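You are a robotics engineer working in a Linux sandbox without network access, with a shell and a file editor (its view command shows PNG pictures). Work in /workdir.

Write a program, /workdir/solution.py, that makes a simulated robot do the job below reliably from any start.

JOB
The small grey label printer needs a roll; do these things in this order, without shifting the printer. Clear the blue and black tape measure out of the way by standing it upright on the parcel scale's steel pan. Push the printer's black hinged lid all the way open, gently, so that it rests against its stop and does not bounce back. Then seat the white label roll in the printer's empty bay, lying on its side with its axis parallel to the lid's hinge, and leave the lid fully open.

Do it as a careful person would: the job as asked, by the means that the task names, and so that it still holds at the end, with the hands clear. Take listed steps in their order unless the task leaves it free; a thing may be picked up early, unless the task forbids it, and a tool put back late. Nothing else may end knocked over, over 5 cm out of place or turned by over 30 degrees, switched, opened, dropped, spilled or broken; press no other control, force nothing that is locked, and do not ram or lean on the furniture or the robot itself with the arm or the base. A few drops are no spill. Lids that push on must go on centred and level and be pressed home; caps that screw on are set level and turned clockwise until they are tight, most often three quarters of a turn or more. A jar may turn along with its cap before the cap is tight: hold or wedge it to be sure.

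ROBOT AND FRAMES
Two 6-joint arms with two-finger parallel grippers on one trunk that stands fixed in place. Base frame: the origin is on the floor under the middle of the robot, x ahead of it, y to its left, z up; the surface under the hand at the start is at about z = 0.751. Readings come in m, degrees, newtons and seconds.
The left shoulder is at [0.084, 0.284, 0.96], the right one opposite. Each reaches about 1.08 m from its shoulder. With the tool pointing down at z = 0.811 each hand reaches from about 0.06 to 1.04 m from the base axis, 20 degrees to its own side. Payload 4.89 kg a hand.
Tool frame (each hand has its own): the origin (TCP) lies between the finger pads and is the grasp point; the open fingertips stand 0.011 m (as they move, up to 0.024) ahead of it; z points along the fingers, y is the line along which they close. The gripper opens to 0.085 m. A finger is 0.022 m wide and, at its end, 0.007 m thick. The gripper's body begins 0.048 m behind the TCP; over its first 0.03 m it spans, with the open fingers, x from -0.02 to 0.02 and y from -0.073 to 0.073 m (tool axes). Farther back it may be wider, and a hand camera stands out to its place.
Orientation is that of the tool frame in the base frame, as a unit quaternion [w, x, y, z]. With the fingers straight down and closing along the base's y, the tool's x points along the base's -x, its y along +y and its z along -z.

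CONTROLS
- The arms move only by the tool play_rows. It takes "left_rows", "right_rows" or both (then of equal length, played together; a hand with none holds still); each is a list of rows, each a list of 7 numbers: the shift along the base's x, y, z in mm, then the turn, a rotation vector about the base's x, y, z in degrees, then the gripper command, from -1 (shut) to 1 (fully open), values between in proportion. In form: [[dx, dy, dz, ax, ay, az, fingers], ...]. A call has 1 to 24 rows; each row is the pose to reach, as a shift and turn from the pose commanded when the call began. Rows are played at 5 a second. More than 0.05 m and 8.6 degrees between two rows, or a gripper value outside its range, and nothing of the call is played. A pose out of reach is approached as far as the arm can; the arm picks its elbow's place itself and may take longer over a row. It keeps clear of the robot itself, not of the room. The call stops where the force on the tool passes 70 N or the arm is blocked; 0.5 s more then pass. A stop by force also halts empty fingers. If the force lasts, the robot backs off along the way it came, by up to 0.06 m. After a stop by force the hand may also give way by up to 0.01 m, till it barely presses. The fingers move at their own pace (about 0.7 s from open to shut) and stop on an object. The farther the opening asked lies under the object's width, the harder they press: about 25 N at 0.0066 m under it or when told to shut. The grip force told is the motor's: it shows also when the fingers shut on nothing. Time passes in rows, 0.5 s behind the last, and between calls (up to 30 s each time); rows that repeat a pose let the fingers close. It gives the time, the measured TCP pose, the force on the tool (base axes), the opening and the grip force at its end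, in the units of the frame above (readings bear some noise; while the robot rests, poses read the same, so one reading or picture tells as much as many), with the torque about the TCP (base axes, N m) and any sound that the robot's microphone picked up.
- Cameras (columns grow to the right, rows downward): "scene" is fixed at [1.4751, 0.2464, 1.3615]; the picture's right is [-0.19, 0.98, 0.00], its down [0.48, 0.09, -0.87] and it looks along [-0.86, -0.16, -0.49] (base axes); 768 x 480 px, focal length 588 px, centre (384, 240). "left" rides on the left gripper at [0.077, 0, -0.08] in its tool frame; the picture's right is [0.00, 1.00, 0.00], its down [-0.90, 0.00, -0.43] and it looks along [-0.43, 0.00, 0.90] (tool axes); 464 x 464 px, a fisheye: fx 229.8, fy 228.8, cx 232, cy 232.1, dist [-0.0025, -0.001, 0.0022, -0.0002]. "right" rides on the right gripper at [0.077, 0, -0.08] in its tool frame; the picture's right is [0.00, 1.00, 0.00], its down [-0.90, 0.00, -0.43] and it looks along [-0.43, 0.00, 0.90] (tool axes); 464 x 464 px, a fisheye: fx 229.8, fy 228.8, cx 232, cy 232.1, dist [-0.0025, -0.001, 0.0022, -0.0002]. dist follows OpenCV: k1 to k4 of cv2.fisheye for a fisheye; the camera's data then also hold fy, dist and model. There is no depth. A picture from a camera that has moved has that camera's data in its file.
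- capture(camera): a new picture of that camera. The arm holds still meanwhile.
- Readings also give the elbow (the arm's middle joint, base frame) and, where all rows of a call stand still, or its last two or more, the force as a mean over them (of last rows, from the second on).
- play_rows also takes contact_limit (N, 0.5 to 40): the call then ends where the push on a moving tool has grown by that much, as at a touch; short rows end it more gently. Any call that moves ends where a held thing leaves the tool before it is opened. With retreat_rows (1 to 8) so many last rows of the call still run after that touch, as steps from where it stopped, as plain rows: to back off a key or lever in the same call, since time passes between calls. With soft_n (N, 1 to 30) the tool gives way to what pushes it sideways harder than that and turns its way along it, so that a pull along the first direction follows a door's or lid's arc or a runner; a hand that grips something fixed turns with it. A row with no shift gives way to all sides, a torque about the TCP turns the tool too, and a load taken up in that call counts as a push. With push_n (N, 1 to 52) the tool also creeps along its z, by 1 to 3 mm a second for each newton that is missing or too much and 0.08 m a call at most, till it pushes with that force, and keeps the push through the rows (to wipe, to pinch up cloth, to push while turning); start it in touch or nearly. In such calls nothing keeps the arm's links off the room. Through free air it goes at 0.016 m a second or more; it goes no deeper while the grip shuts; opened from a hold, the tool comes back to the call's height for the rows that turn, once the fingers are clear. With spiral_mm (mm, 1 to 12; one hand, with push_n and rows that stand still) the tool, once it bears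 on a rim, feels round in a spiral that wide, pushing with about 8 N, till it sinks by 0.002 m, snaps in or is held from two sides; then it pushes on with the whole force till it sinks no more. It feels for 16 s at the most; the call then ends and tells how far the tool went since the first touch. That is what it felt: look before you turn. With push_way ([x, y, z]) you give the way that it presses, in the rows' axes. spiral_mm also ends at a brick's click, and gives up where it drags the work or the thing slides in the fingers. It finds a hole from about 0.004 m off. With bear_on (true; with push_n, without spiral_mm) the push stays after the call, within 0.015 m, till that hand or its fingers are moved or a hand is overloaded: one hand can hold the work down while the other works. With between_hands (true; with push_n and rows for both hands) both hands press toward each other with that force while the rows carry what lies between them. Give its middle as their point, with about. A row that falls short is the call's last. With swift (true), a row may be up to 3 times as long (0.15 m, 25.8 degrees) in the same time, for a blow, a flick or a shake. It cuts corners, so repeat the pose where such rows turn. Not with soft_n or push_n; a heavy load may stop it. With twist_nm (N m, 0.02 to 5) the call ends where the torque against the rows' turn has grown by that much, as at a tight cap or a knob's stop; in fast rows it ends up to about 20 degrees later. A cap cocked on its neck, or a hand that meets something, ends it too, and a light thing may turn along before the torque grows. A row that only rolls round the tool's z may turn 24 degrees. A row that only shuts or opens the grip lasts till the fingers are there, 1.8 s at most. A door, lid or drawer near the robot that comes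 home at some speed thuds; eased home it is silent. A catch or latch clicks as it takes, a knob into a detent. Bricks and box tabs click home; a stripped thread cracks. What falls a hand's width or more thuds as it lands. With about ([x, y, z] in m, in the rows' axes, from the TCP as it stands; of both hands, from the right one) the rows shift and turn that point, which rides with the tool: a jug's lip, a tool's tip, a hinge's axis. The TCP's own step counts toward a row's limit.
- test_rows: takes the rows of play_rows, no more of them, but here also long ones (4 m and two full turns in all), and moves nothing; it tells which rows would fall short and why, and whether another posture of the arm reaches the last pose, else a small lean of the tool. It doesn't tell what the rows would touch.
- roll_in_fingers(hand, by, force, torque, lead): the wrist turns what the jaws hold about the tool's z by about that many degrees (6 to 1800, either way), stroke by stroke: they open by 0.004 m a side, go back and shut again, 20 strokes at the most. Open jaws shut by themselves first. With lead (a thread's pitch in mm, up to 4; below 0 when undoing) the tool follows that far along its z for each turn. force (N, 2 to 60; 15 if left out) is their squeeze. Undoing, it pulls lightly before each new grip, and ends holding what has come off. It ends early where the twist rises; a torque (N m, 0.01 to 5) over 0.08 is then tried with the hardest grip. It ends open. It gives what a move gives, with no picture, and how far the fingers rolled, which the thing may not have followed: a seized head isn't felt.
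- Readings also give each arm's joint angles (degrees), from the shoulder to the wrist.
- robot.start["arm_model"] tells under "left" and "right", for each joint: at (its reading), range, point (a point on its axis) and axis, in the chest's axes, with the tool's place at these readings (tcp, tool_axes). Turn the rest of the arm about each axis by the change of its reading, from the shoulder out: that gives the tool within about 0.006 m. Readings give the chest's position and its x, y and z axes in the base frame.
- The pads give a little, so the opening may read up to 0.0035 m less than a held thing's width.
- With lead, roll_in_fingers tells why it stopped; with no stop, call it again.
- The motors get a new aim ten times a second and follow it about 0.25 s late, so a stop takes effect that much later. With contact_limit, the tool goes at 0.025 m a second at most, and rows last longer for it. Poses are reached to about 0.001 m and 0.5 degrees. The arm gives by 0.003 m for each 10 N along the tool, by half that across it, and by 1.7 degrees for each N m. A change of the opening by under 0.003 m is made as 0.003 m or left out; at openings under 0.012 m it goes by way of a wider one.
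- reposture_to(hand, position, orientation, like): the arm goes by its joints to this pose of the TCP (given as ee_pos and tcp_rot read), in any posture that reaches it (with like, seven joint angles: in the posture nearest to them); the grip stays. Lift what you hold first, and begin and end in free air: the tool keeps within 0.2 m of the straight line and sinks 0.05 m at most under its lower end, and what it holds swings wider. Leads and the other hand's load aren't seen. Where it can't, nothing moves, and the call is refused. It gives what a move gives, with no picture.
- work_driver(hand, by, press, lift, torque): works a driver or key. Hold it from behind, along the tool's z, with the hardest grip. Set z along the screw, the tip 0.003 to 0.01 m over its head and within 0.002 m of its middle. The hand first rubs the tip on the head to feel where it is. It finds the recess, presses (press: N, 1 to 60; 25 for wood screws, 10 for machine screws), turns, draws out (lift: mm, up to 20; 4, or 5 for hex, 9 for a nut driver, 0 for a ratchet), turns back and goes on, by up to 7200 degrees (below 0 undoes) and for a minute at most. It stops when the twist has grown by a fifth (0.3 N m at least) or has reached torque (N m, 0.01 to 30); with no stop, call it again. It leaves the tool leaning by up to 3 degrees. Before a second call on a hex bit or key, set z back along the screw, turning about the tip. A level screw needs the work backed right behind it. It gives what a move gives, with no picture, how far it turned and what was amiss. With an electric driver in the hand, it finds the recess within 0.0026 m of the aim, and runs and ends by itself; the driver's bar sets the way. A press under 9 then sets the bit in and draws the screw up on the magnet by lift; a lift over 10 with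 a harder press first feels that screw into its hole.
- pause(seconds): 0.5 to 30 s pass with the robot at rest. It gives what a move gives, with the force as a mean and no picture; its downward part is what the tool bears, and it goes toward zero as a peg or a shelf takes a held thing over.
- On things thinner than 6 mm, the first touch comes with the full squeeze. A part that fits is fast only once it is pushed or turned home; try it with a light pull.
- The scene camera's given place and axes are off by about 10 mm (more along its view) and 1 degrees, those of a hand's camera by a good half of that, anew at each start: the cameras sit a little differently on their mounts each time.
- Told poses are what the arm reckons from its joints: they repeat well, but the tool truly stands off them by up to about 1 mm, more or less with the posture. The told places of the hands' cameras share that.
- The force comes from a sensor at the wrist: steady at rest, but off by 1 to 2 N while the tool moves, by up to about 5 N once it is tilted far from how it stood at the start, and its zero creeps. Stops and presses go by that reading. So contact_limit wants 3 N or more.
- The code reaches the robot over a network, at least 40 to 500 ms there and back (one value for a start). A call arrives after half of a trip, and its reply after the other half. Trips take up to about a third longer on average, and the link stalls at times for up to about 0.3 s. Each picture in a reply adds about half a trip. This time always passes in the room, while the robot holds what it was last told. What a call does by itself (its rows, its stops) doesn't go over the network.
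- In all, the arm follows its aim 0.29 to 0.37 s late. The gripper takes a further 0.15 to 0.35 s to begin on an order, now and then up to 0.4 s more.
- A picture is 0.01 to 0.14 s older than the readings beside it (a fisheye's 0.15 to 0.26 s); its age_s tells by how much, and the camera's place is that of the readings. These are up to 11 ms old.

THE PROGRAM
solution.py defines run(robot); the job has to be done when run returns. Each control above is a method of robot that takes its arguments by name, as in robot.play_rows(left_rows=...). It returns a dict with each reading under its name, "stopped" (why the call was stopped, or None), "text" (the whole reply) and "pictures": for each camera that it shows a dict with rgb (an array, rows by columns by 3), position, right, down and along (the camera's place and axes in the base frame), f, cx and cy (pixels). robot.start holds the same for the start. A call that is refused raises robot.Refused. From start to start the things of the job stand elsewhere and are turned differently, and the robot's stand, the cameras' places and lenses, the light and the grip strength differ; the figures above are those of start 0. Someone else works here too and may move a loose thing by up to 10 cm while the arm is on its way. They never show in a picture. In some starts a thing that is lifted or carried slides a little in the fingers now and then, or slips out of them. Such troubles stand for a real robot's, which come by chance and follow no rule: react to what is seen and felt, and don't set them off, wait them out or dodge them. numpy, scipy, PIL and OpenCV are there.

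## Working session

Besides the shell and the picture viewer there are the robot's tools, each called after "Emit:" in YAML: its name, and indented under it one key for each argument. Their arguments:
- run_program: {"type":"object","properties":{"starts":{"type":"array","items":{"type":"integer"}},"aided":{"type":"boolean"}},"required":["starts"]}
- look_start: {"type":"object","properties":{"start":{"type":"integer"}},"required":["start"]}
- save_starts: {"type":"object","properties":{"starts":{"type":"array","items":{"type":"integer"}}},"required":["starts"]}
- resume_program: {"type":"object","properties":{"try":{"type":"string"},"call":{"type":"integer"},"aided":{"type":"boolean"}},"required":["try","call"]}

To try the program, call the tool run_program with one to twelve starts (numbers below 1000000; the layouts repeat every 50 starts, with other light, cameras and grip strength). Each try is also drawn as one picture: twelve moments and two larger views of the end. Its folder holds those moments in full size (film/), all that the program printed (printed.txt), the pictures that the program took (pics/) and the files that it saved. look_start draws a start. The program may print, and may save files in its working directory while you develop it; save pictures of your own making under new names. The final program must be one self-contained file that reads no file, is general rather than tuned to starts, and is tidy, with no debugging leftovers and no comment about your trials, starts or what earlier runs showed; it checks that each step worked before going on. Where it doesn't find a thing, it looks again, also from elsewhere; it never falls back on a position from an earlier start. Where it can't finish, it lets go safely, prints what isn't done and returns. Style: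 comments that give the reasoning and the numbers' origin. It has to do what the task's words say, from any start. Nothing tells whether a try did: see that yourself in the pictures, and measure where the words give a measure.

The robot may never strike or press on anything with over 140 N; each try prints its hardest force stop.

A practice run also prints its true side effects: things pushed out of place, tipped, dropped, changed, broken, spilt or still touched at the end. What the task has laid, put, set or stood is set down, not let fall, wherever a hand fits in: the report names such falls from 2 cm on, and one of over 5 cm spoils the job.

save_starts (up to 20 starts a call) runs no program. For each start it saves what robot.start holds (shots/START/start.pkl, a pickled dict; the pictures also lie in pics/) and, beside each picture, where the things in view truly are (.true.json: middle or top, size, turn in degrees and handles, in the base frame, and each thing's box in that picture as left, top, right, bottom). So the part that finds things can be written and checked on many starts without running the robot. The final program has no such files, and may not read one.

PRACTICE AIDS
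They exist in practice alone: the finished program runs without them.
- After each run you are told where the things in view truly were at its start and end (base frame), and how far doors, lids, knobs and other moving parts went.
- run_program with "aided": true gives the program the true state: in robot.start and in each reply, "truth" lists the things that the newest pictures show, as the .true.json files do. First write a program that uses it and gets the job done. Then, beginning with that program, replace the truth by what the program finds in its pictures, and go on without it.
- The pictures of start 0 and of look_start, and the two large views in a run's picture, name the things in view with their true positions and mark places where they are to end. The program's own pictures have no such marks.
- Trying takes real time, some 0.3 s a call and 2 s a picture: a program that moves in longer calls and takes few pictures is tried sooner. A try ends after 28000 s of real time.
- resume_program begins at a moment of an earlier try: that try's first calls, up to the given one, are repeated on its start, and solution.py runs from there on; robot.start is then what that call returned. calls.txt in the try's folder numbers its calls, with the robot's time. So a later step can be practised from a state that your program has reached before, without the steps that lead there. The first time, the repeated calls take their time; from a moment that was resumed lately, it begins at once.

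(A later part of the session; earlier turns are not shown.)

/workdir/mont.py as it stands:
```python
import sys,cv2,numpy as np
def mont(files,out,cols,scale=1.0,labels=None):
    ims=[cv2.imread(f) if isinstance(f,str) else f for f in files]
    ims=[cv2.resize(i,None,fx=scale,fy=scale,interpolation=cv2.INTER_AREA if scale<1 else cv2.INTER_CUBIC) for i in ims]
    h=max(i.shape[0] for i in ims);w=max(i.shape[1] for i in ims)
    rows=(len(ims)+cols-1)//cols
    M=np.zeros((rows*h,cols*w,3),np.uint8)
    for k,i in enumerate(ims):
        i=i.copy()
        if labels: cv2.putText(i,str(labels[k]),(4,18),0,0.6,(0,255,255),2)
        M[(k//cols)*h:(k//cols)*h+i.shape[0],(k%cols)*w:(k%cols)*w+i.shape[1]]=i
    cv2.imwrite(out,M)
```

View /workdir/v/a.png

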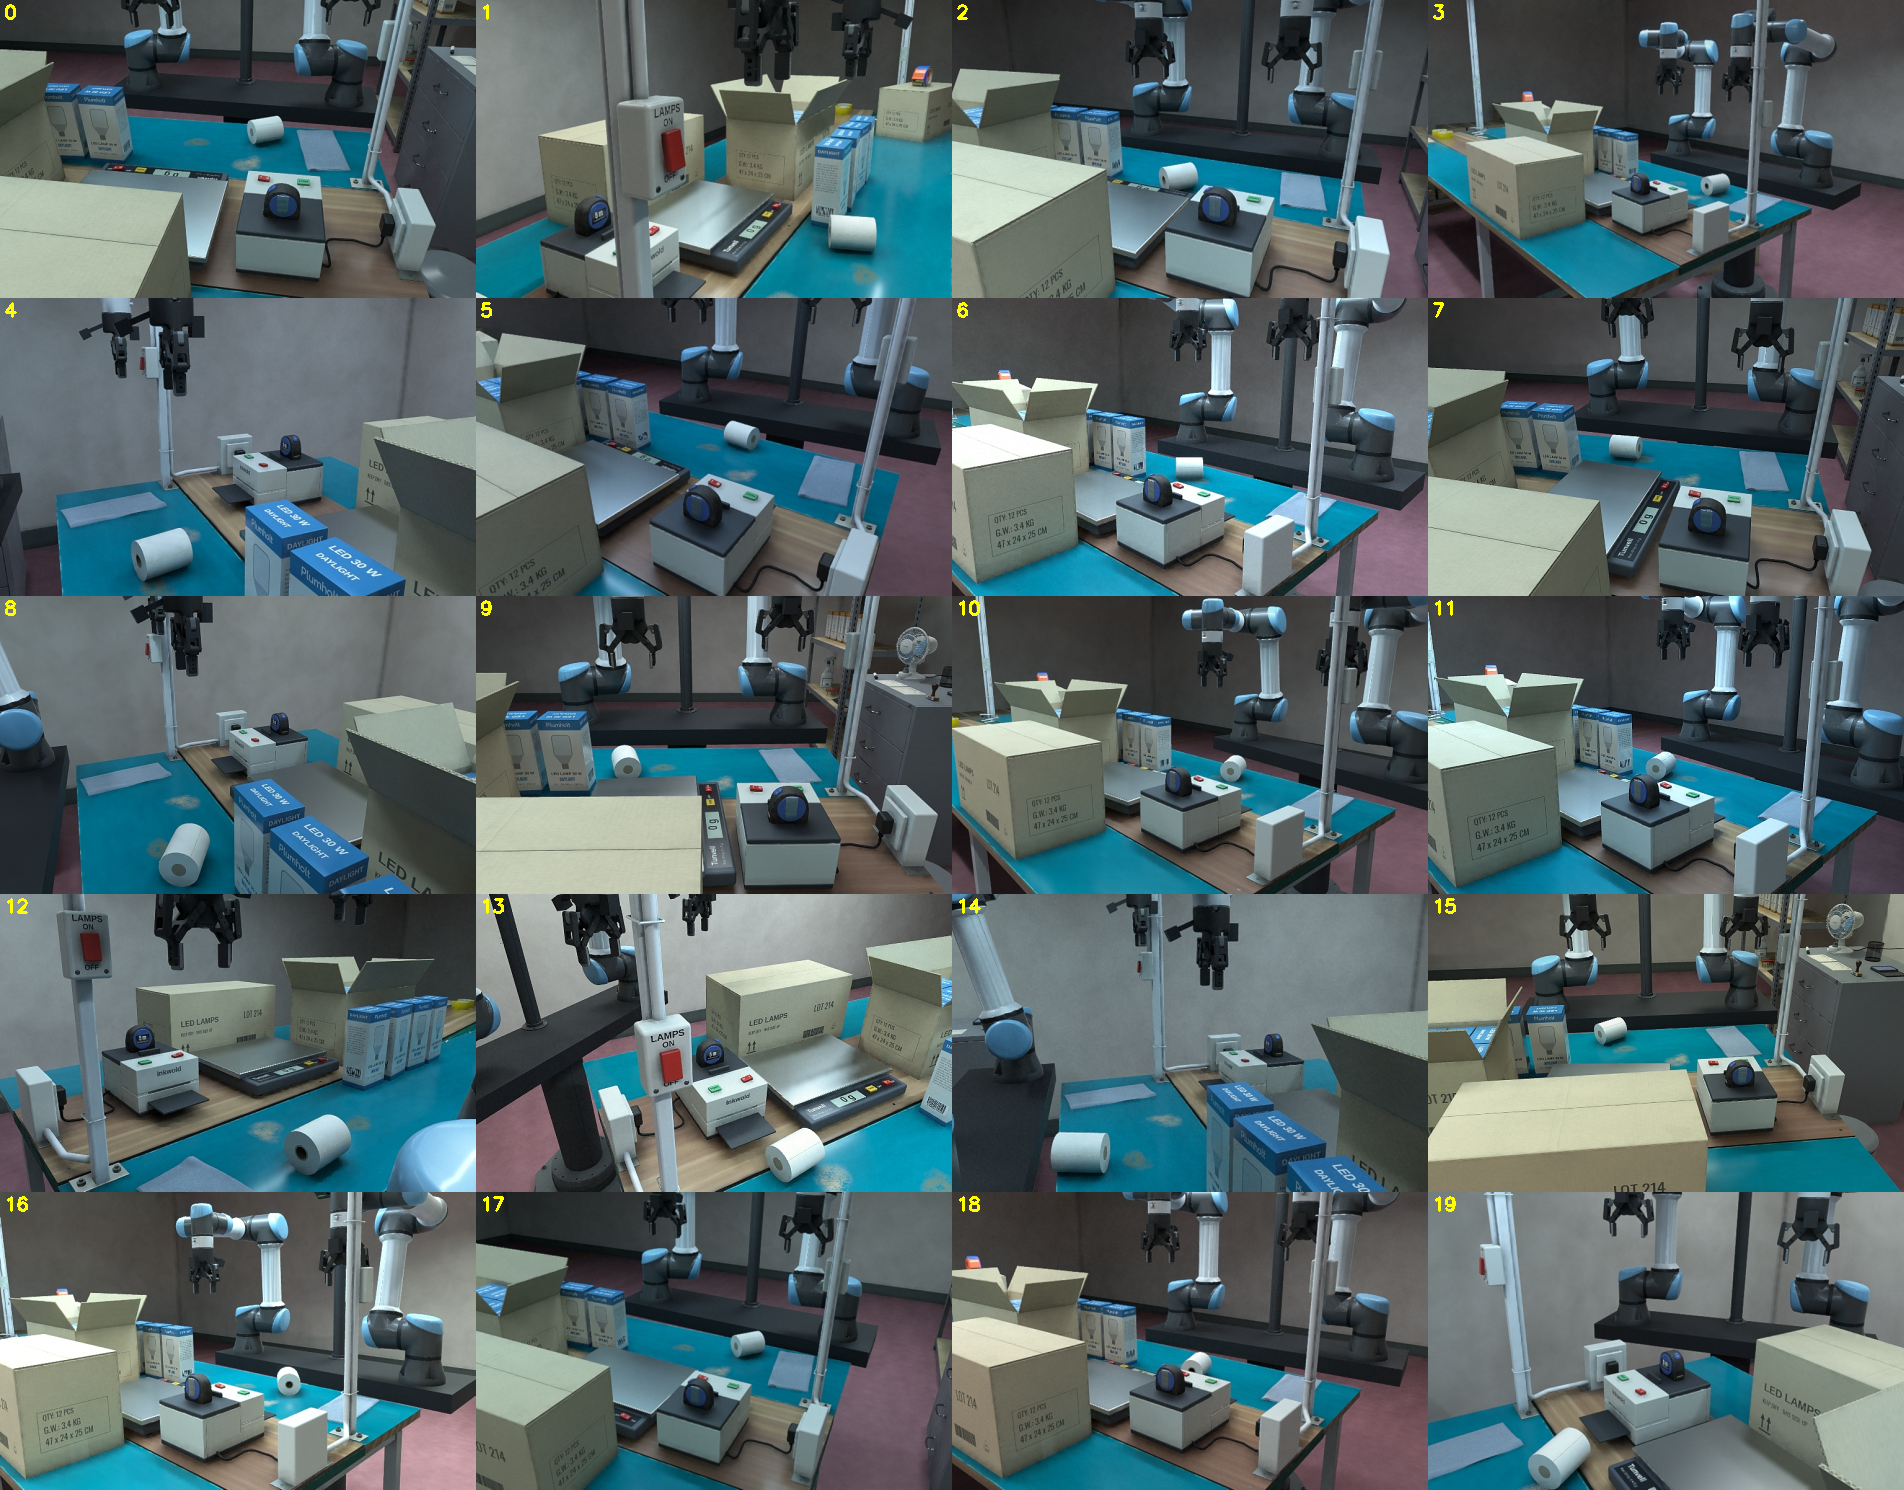

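View /workdir/v/b.png

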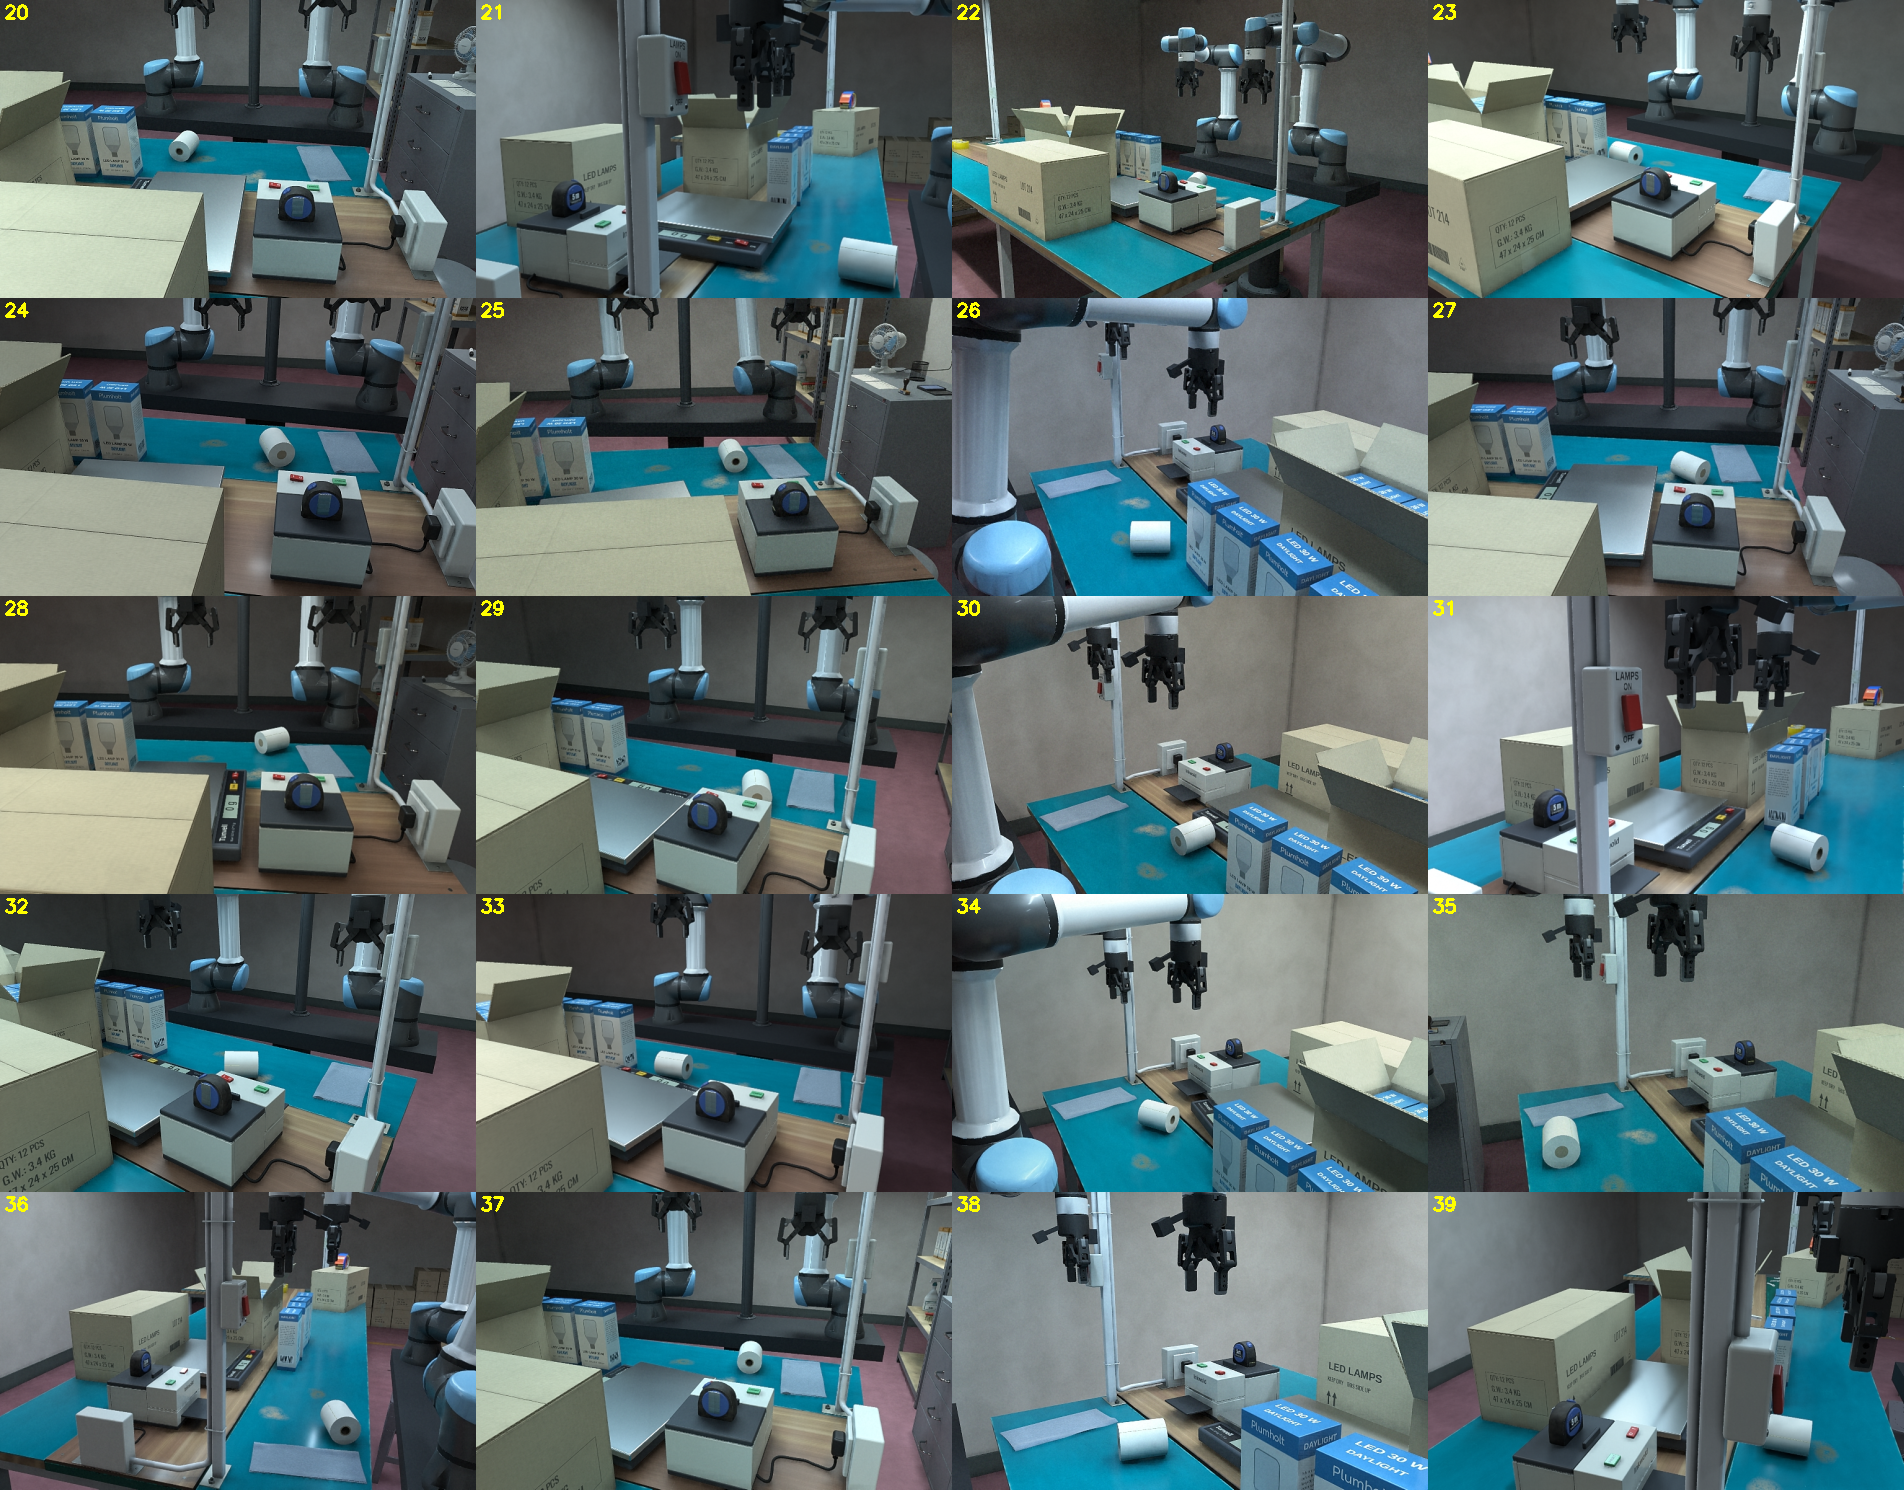

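```bash
cd /workdir; python3 -c "
from mont import *
S=[13,19,29,4,21,24]
mont([f'shots/{s}/pics/000_{c}.png' for s in S for c in ('right','left')],'v/c.png',4,1,[s for s in S for c in 'ab'])
"; cat shots/29/pics/000_left.true.json
```

```text
{"time_s": 0.0, "things": [{"name": "tape measure", "centre": [0.946, 0.114, 0.91], "size": [0.072, 0.032, 0.067], "yaw": -96.0, "tilt": 1, "foot_top_z": [0.876, 0.944], "box": [159, 340, 190, 369]}, {"name": "scale platter", "top": [0.858, -0.209, 0.813], "size": [0.37, 0.26], "yaw": -96.0}, {"name": "printer lid", "centre": [0.944, 0.114, 0.871], "handles": [[0.894, 0.119, 0.884]], "moves": "turns", "axis": [0.1, 0.99, 0.0], "pivot": [1.006, 0.108, 0.87], "now": -0.0, "shut_open": [0.0, 100.0], "box": [149, 329, 208, 360]}, {"name": "label roll", "centre": [0.597, 0.136, 0.792], "size": [0.1, 0.08, 0.08], "yaw": -165.0, "tilt": 63, "foot_top_z": [0.739, 0.846], "box": [147, 193, 195, 247]}, {"name": "bench lamp switch", "centre": [0.597, 0.388, 1.146], "moves": "turns", "axis": [0.1, 0.99, 0.0], "pivot": [0.6, 0.388, 1.145], "now": 8.0, "shut_open": [-8.0, 8.0], "box": [330, 350, 337, 360]}, {"name": "daylight lamp box", "centre": [0.547, -0.388, 0.865], "size": [0.108, 0.072, 0.226], "yaw": -96.0, "tilt": 0, "foot_top_z": [0.752, 0.978], "box": [-28, 190, 40, 254]}, {"name": "short carton flap", "centre": [0.791, -0.469, 1.05], "handles": [[0.794, -0.443, 1.094]], "moves": "turns", "axis": [-0.99, 0.1, 0.0], "pivot": [0.788, -0.498, 0.999], "now": 120.0, "shut_open": [0.0, 120.0], "box": [-26, 275, 16, 364]}, {"name": "tare button", "centre": [0.689, -0.254, 0.801], "handles": [[0.689, -0.254, 0.804]], "moves": "slides", "axis": [0.0, 0.0, -1.0], "now": -0.0, "shut_open": [0.0, 0.003], "box": [52, 248, 60, 255]}, {"name": "scale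 switch", "centre": [0.682, -0.319, 0.801], "moves": "turns", "axis": [0.99, -0.1, 0.0], "pivot": [0.682, -0.318, 0.8], "now": 8.0, "shut_open": [-8.0, 8.0], "box": [39, 246, 45, 252]}, {"name": "cleaning rag", "centre": [0.461, 0.285, 0.754], "corners": [[0.595, 0.223, 0.753], [0.588, 0.353, 0.753], [0.327, 0.345, 0.753], [0.334, 0.215, 0.753]], "top_z": 0.76, "own_corners": [[0.327, 0.345, 0.753], [0.328, 0.342, 0.755], [0.587, 0.351, 0.755], [0.588, 0.353, 0.753]], "lies_open": 0.52, "box": [201, 96, 270, 213]}, {"name": "daylight lamp box", "centre": [0.532, -0.522, 0.865], "size": [0.108, 0.072, 0.226], "yaw": -91.0, "tilt": 0, "foot_top_z": [0.752, 0.978], "box": [-28, 191, 12, 217]}]}
```

View /workdir/v/c.png

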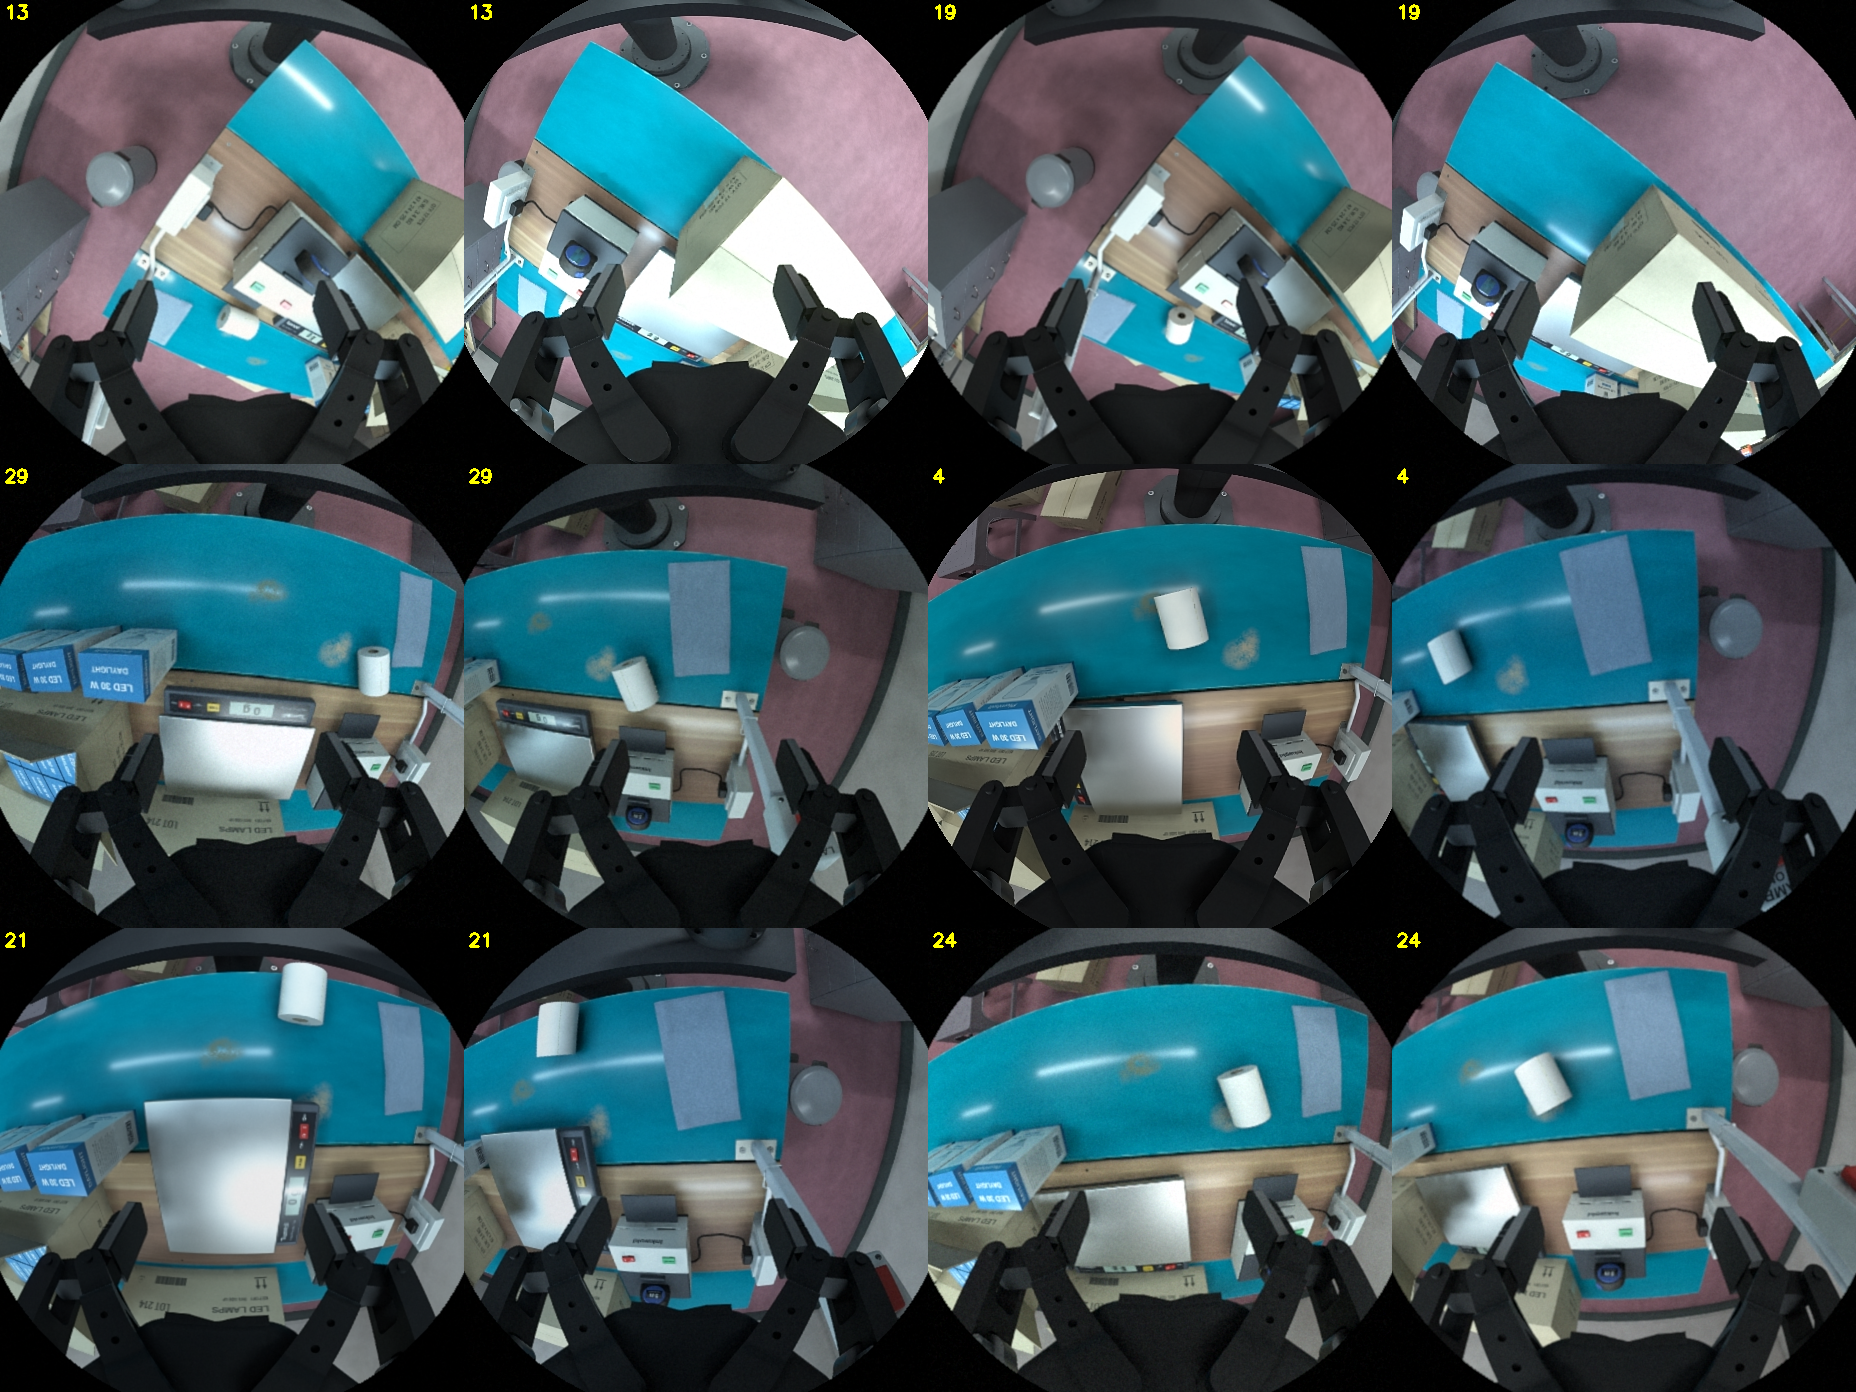

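```bash
cd /workdir; cat > rel.py <<'E'
import json,pickle,sys,glob,numpy as np
from collections import defaultdict
np.set_printoptions(precision=3,suppress=True,linewidth=200)
A=defaultdict(list)
for s in range(40):
    T={}
    for c in ['scene','left','right']:
        for t in json.load(open(f'shots/{s}/pics/000_{c}.true.json'))['things']:
            T[(t['name'],tuple(t.get('centre',[0])))]=t
    lid=[t for t in T.values() if t['name']=='printer lid'][0]
    o=np.array(lid['pivot']); v=np.array(lid['axis']); v/=np.linalg.norm(v); u=np.cross(v,[0,0,1]); R=np.array([u,v,[0,0,1]])
    yaw=np.degrees(np.arctan2(u[1],u[0]))
    line=f'{s} yaw {yaw:.0f} piv {o} base {(R@(-o))[:2]} '
    for t in T.values():
        c=np.array(t.get('centre',t.get('top')))
        p=R@(c-o)
        A[t['name']].append(p)
        if t['name'] in('label roll','scale platter'): line+=f" {t['name']} {p} {(t['yaw']-yaw+180)%360-180:.0f}"
        if s in (9,13,7) and t['name'] not in ('label roll',): pass
    print(line)
for k,v in A.items():
    v=np.array(v); print(k,len(v),v.mean(0),v.min(0),v.max(0))
E
python3 rel.py; cat shots/13/pics/000_scene.true.json
```

```text
0 yaw 2 piv [0.949 0.235 0.869] base [-0.958 -0.197]  scale platter [-0.114 -0.33  -0.057] -90 label roll [-0.593 -0.07  -0.078] 120
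1 yaw 2 piv [0.933 0.264 0.859] base [-0.943 -0.226]  scale platter [-0.116 -0.33  -0.057] -90 label roll [-0.493 -0.407 -0.078] 18
2 yaw -2 piv [0.918 0.164 0.875] base [-0.911 -0.201]  scale platter [-0.114 -0.331 -0.057] -90 label roll [-0.406 -0.251 -0.078] -39
3 yaw -2 piv [0.938 0.176 0.87 ] base [-0.932 -0.204]  scale platter [-0.116 -0.33  -0.057] -90 label roll [-0.559 -0.083 -0.078] -8
4 yaw 5 piv [1.004 0.182 0.874] base [-1.015 -0.101]  scale platter [-0.159 -0.396 -0.057] -2 label roll [-0.515 -0.248 -0.078] -169
5 yaw -7 piv [0.983 0.06  0.87 ] base [-0.969 -0.178]  scale platter [-0.131 -0.407 -0.057] -93 label roll [-0.621 -0.215 -0.078] -97
6 yaw -1 piv [0.937 0.198 0.864] base [-0.933 -0.217]  scale platter [-0.114 -0.33  -0.057] -90 label roll [-0.541 -0.349 -0.078] -44
7 yaw 2 piv [0.904 0.203 0.867] base [-0.911 -0.167]  scale platter [-0.193 -0.325 -0.057] 177 label roll [-0.552 -0.364 -0.078] -88
8 yaw 3 piv [0.909 0.223 0.859] base [-0.919 -0.177]  scale platter [-0.116 -0.331 -0.057] -90 label roll [-0.509 -0.387 -0.078] 58
9 yaw -1 piv [0.931 0.221 0.862] base [-0.926 -0.24 ]  scale platter [-0.174 -0.306 -0.057] -176 label roll [-0.499 -0.407 -0.078] -162
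10 yaw 6 piv [1.01  0.28  0.869] base [-1.035 -0.167]  scale platter [-0.133 -0.384 -0.057] -82 label roll [-0.573 -0.267 -0.078] -151
11 yaw 5 piv [0.934 0.255 0.878] base [-0.953 -0.17 ]  scale platter [-0.116 -0.33  -0.057] -90 label roll [-0.503 -0.392 -0.078] -158
12 yaw -5 piv [0.957 0.154 0.869] base [-0.939 -0.239]  scale platter [-0.108 -0.389 -0.057] -91 label roll [-0.582 -0.098 -0.078] 93
13 yaw 142 piv [ 0.639 -0.028  0.864] base [0.52  0.372]  scale platter [-0.115 -0.33  -0.057] -90 label roll [-0.363 -0.057 -0.078] -84
14 yaw 2 piv [0.907 0.192 0.868] base [-0.914 -0.156]  scale platter [-0.119 -0.346 -0.057] -90 label roll [-0.659 -0.302 -0.078] 161
15 yaw 1 piv [0.914 0.194 0.872] base [-0.916 -0.185]  scale platter [-0.196 -0.356 -0.057] 83 label roll [-0.631 -0.351 -0.078] 125
16 yaw 1 piv [0.939 0.194 0.874] base [-0.941 -0.185]  scale platter [-0.115 -0.33  -0.057] -90 label roll [-0.589 -0.129 -0.078] 40
17 yaw 2 piv [0.899 0.224 0.869] base [-0.905 -0.197]  scale platter [-0.19  -0.319 -0.057] 88 label roll [-0.61  -0.069 -0.078] 140
18 yaw -5 piv [0.95  0.083 0.86 ] base [-0.939 -0.168]  scale platter [-0.115 -0.33  -0.057] -90 label roll [-0.456 -0.205 -0.078] 16
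19 yaw 141 piv [0.664 0.001 0.869] base [0.516 0.418]  scale platter [-0.116 -0.329 -0.057] -90 label roll [-0.379 -0.071 -0.077] 34
20 yaw 6 piv [0.947 0.262 0.875] base [-0.969 -0.166]  scale platter [-0.146 -0.26  -0.057] 0 label roll [-0.566 -0.375 -0.078] -7
21 yaw 2 piv [0.914 0.279 0.877] base [-0.924 -0.242]  scale platter [-0.273 -0.313 -0.059] 178 label roll [-0.652 -0.146 -0.078] 172
22 yaw 5 piv [0.936 0.321 0.869] base [-0.961 -0.236]  scale platter [-0.115 -0.33  -0.057] -90 label roll [-0.444 -0.247 -0.078] -147
23 yaw 5 piv [0.98  0.269 0.865] base [-1.   -0.18]  scale platter [-0.16  -0.352 -0.057] -2 label roll [-0.461 -0.411 -0.078] 85
24 yaw 5 piv [0.934 0.229 0.867] base [-0.949 -0.154]  scale platter [-0.17  -0.405 -0.057] 92 label roll [-0.479 -0.094 -0.078] -161
25 yaw 6 piv [0.993 0.286 0.866] base [-1.017 -0.185]  scale platter [-0.178 -0.38  -0.057] 100 label roll [-0.538 -0.045 -0.078] 3
26 yaw -4 piv [0.94  0.179 0.863] base [-0.925 -0.244]  scale platter [-0.114 -0.33  -0.057] -90 label roll [-0.493 -0.381 -0.078] 155
27 yaw -1 piv [0.911 0.138 0.877] base [-0.908 -0.156]  scale platter [-0.204 -0.252 -0.057] 3 label roll [-0.435 -0.029 -0.078] -126
28 yaw 3 piv [0.909 0.231 0.878] base [-0.919 -0.185]  scale platter [-0.197 -0.32  -0.057] -179 label roll [-0.638 -0.051 -0.078] 126
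29 yaw -6 piv [1.006 0.108 0.87 ] base [-0.99  -0.209]  scale platter [-0.115 -0.33  -0.057] -90 label roll [-0.41  -0.013 -0.078] -159
30 yaw -2 piv [0.965 0.155 0.871] base [-0.96  -0.184]  scale platter [-0.116 -0.33  -0.057] -90 label roll [-0.388 -0.267 -0.076] 3
31 yaw 6 piv [0.936 0.25  0.867] base [-0.956 -0.155]  scale platter [-0.115 -0.33  -0.057] -90 label roll [-0.497 -0.333 -0.078] 161
32 yaw -4 piv [0.965 0.16  0.875] base [-0.951 -0.227]  scale platter [-0.116 -0.33  -0.057] -90 label roll [-0.426 -0.162 -0.078] -58
33 yaw 1 piv [0.953 0.236 0.877] base [-0.955 -0.226]  scale platter [-0.136 -0.329 -0.057] -99 label roll [-0.431 -0.328 -0.078] 92
34 yaw -5 piv [0.958 0.069 0.875] base [-0.949 -0.145]  scale platter [-0.139 -0.319 -0.057] -98 label roll [-0.432 -0.145 -0.078] -57
35 yaw -6 piv [1.01 0.11 0.87] base [-0.992 -0.221]  scale platter [-0.113 -0.331 -0.057] -90 label roll [-0.63  -0.142 -0.078] 84
36 yaw 2 piv [0.942 0.242 0.869] base [-0.949 -0.214]  scale platter [-0.097 -0.405 -0.057] -90 label roll [-0.628 -0.039 -0.078] 109
37 yaw -4 piv [0.943 0.113 0.865] base [-0.933 -0.179]  scale platter [-0.172 -0.256 -0.057] -7 label roll [-0.574 -0.058 -0.078] 11
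38 yaw -2 piv [0.939 0.185 0.873] base [-0.933 -0.213]  scale platter [-0.115 -0.331 -0.057] -90 label roll [-0.441 -0.131 -0.078] -15
39 yaw -1 piv [0.949 0.241 0.862] base [-0.944 -0.26 ]  scale platter [-0.098 -0.355 -0.057] -89 label roll [-0.458 -0.279 -0.078] -1
tape measure 40 [-0.06  0.    0.04] [-0.061 -0.001  0.039] [-0.059  0.001  0.04 ]
scale platter 40 [-0.139 -0.336 -0.057] [-0.273 -0.407 -0.059] [-0.097 -0.252 -0.057]
printer lid 40 [-0.062  0.     0.001] [-0.062 -0.001  0.   ] [-0.061  0.001  0.001]
label roll 40 [-0.516 -0.21  -0.078] [-0.659 -0.411 -0.078] [-0.363 -0.013 -0.076]
bench lamp switch 37 [-0.435  0.238  0.275] [-0.437  0.235  0.275] [-0.434  0.24   0.276]
daylight lamp box 55 [-0.389 -0.584 -0.004] [-0.411 -0.677 -0.005] [-0.21  -0.538  0.006]
short carton flap 26 [-0.155 -0.596  0.179] [-0.158 -0.597  0.179] [-0.152 -0.594  0.18 ]
tare button 24 [-0.275 -0.357 -0.069] [-0.328 -0.466 -0.072] [-0.133 -0.146 -0.069]
scale switch 20 [-0.295 -0.397 -0.07 ] [-0.393 -0.53  -0.072] [-0.277 -0.144 -0.069]
cleaning rag 26 [-0.56   0.121 -0.117] [-0.561  0.119 -0.117] [-0.559  0.124 -0.116]
print button 36 [-0.175  0.045  0.009] [-0.176  0.044  0.009] [-0.174  0.046  0.01 ]
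printer switch 23 [-0.175 -0.045  0.01 ] [-0.176 -0.046  0.009] [-0.174 -0.044  0.01 ]
parcel scale 12 [-0.169 -0.318 -0.086] [-0.272 -0.359 -0.088] [-0.144 -0.276 -0.086]
label printer 2 [-0.144 -0.    -0.054] [-0.144 -0.001 -0.055] [-0.144 -0.    -0.054]
label printer plug 4 [-0.121  0.237 -0.045] [-0.122  0.237 -0.045] [-0.119  0.238 -0.045]
long carton flap 4 [ 0.18  -0.4    0.129] [ 0.12  -0.4    0.129] [ 0.24  -0.4    0.129]
label printer cord 1 [-0.104  0.149 -0.107] [-0.104  0.149 -0.107] [-0.104  0.149 -0.107]
{"time_s": 0.0, "things": [{"name": "tape measure", "centre": [0.687, -0.065, 0.903], "size": [0.072, 0.032, 0.067], "yaw": 52.0, "tilt": 1, "foot_top_z": [0.869, 0.937], "box": [355, 233, 400, 281]}, {"name": "scale platter", "top": [0.933, 0.161, 0.807], "size": [0.37, 0.26], "yaw": 52.0}, {"name": "printer lid", "centre": [0.688, -0.066, 0.864], "handles": [[0.728, -0.097, 0.878]], "moves": "turns", "axis": [-0.62, -0.79, 0.0], "pivot": [0.639, -0.028, 0.864], "now": -0.0, "shut_open": [0.0, 100.0], "box": [348, 247, 439, 304]}, {"name": "label roll", "centre": [0.96, -0.207, 0.786], "size": [0.1, 0.08, 0.08], "yaw": 58.0, "tilt": 0, "foot_top_z": [0.746, 0.826], "box": [467, 377, 563, 465]}, {"name": "long carton flap", "centre": [0.697, 0.435, 0.993], "handles": [[0.738, 0.402, 0.993]], "moves": "turns", "axis": [-0.62, -0.79, 0.0], "pivot": [0.651, 0.471, 0.994], "now": -0.2, "shut_open": [0.0, 120.0], "box": [371, 106, 569, 147]}, {"name": "long carton flap", "centre": [0.791, 0.361, 0.993], "handles": [[0.749, 0.394, 0.993]], "moves": "turns", "axis": [0.62, 0.79, 0.0], "pivot": [0.837, 0.325, 0.994], "now": -0.2, "shut_open": [0.0, 120.0], "box": [396, 117, 607, 165]}, {"name": "label printer plug", "centre": [0.588, -0.289, 0.819], "size": [0.036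, 0.04, 0.043], "yaw": 142.0, "tilt": 90, "foot_top_z": [0.799, 0.839], "box": [249, 341, 269, 378]}, {"name": "print button", "centre": [0.749, -0.171, 0.873], "handles": [[0.749, -0.171, 0.876]], "moves": "slides", "axis": [0.0, 0.0, -1.0], "now": -0.0, "shut_open": [0.0, 0.003], "box": [374, 307, 396, 321]}, {"name": "bench lamp switch", "centre": [0.836, -0.483, 1.139], "moves": "turns", "axis": [-0.62, -0.79, 0.0], "pivot": [0.833, -0.481, 1.139], "now": 8.0, "shut_open": [-8.0, 8.0], "box": [296, 249, 334, 305]}, {"name": "label printer cord", "centre": [0.629, -0.209, 0.757], "corners": [[0.613, -0.123, 0.766], [0.595, -0.282, 0.774], [0.639, -0.246, 0.752], [0.618, -0.12, 0.769]], "top_z": 0.789, "box": [259, 327, 336, 390]}, {"name": "printer switch", "centre": [0.805, -0.1, 0.873], "moves": "turns", "axis": [-0.79, 0.62, 0.0], "pivot": [0.805, -0.1, 0.872], "now": -8.0, "shut_open": [-8.0, 8.0], "box": [427, 291, 447, 305]}]}
```

```bash
cd /workdir; cat > dev.py <<'E'
import json,pickle,glob,os,numpy as np,cv2
from mont import mont
np.set_printoptions(precision=4,suppress=True,linewidth=200)
def load_pic(png):
    d=json.load(open(png[:-4]+'.json'))
    d={k:(np.array(v) if isinstance(v,list) else v) for k,v in d.items()}
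    d['rgb']=cv2.imread(png)[:,:,::-1].copy()
    return d
def truth(s):
    T={}
    for c in ['scene','left','right']:
        for t in json.load(open(f'shots/{s}/pics/000_{c}.true.json'))['things']:
            T[t['name']]=t
    return T
LM={'tape measure':(-0.060,0),'bench lamp switch':(-0.4355,0.238),'print button':(-0.175,0.045),'printer switch':(-0.175,-0.045),'short carton flap':(-0.155,-0.596),'cleaning rag':(-0.56,0.121),'printer lid':(-0.0615,0)}
def true_frame(s):
    T=truth(s%50); a=[(0,0),(-0.1115,0)]; b=[T['printer lid']['pivot'][:2],T['printer lid']['handles'][0][:2]]
    for k,v in LM.items():
        if k in T: a.append(v); b.append(T[k]['centre'][:2])
    a=np.array(a);b=np.array(b); A=(a-a.mean(0))@[1,1j];B=(b-b.mean(0))@[1,1j]
    y=np.angle((B*A.conj()).sum()); F=np.eye(4); F[:2,:2]=[[np.cos(y),-np.sin(y)],[np.sin(y),np.cos(y)]]
    F[:2,3]=b.mean(0)-F[:2,:2]@a.mean(0); F[2,3]=T['printer lid']['pivot'][2]
    return F
def proj(pic,P):
    Q=(np.asarray(P,float)-pic['position'])@np.array([pic['right'],pic['down'],pic['along']]).T
    if pic.get('model')=='fisheye':
        r=np.hypot(Q[...,0],Q[...,1])+1e-12; t=np.arctan2(r,Q[...,2]); k=pic['dist']
        s=t*(1+k[0]*t**2+k[1]*t**4+k[2]*t**6+k[3]*t**8)/r
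    else: s=1/np.maximum(Q[...,2],1e-3)
    return np.stack([pic['cx']+pic['f']*s*Q[...,0],pic['cy']+pic.get('fy',pic['f'])*s*Q[...,1]],-1)
def ray(pic,uv):
    uv=np.asarray(uv,float); x=(uv[...,0]-pic['cx'])/pic['f'];y=(uv[...,1]-pic['cy'])/pic.get('fy',pic['f'])
    if pic.get('model')=='fisheye':
        r=np.hypot(x,y)+1e-12;t=r.copy();k=pic['dist']
        for _ in range(5): t=r/(1+k[0]*t**2+k[1]*t**4+k[2]*t**6+k[3]*t**8)
        d=np.stack([x/r*np.sin(t),y/r*np.sin(t),np.cos(t)],-1)
    else: d=np.stack([x,y,np.ones_like(x)],-1); d/=np.linalg.norm(d,axis=-1,keepdims=True)
    return d@np.array([pic['right'],pic['down'],pic['along']])
def box_edges(b):
    lo,hi=np.array(b[0::2]),np.array(b[1::2]); E=[]
    for a in range(3):
        for i in (0,1):
            for j in (0,1):
                p=lo.copy(); o=[k for k in range(3) if k!=a]
                p[o[0]]=(lo,hi)[i][o[0]];p[o[1]]=(lo,hi)[j][o[1]]; q=p.copy();q[a]=hi[a];E.append((p,q))
    return E
def draw(pic,F,boxes=(),sc=2,edges=(),col=(0,255,255),im=None):
    if im is None: im=cv2.resize(pic['rgb'][:,:,::-1],None,fx=sc,fy=sc,interpolation=cv2.INTER_CUBIC)
    for p,q in [e for b in boxes for e in box_edges(b)]+list(edges):
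        P=np.linspace(p,q,30)@F[:3,:3].T+F[:3,3]
        ok=(P-pic['position'])@pic['along']>0.02
        if ok.sum()<2: continue
        uv=(proj(pic,P[ok])+0.5)*sc-0.5
        cv2.polylines(im,[np.round(uv*16).astype(np.int32)],False,col,1,cv2.LINE_AA,4)
    return im
def start(s): return pickle.load(open(f'shots/{s}/start.pkl','rb'))
E
cat > t1.py <<'E'
from dev import *
B=[(-0.40,-0.37,0.223,0.253,-0.118,1.0),(-0.435,-0.40,0.203,0.273,0.225,0.325),(0.06,0.30,-0.635,-0.165,-0.118,0.13),(-0.275,-0.035,-1.09,-0.625,-0.115,0.13),(-0.441,-0.369,-0.594,-0.486,-0.118,0.108),(-0.215,0,-0.085,0.085,-0.115,0.005),(-0.17,-0.07,0.255,0.30,-0.115,0.02)]
ims=[draw(start(s)['pictures']['scene'],true_frame(s),B,1.25) for s in (12,13,19,22,0,35)]
mont(ims,'v/a.png',2)
E
python3 t1.py
```

```text
(no output)
```

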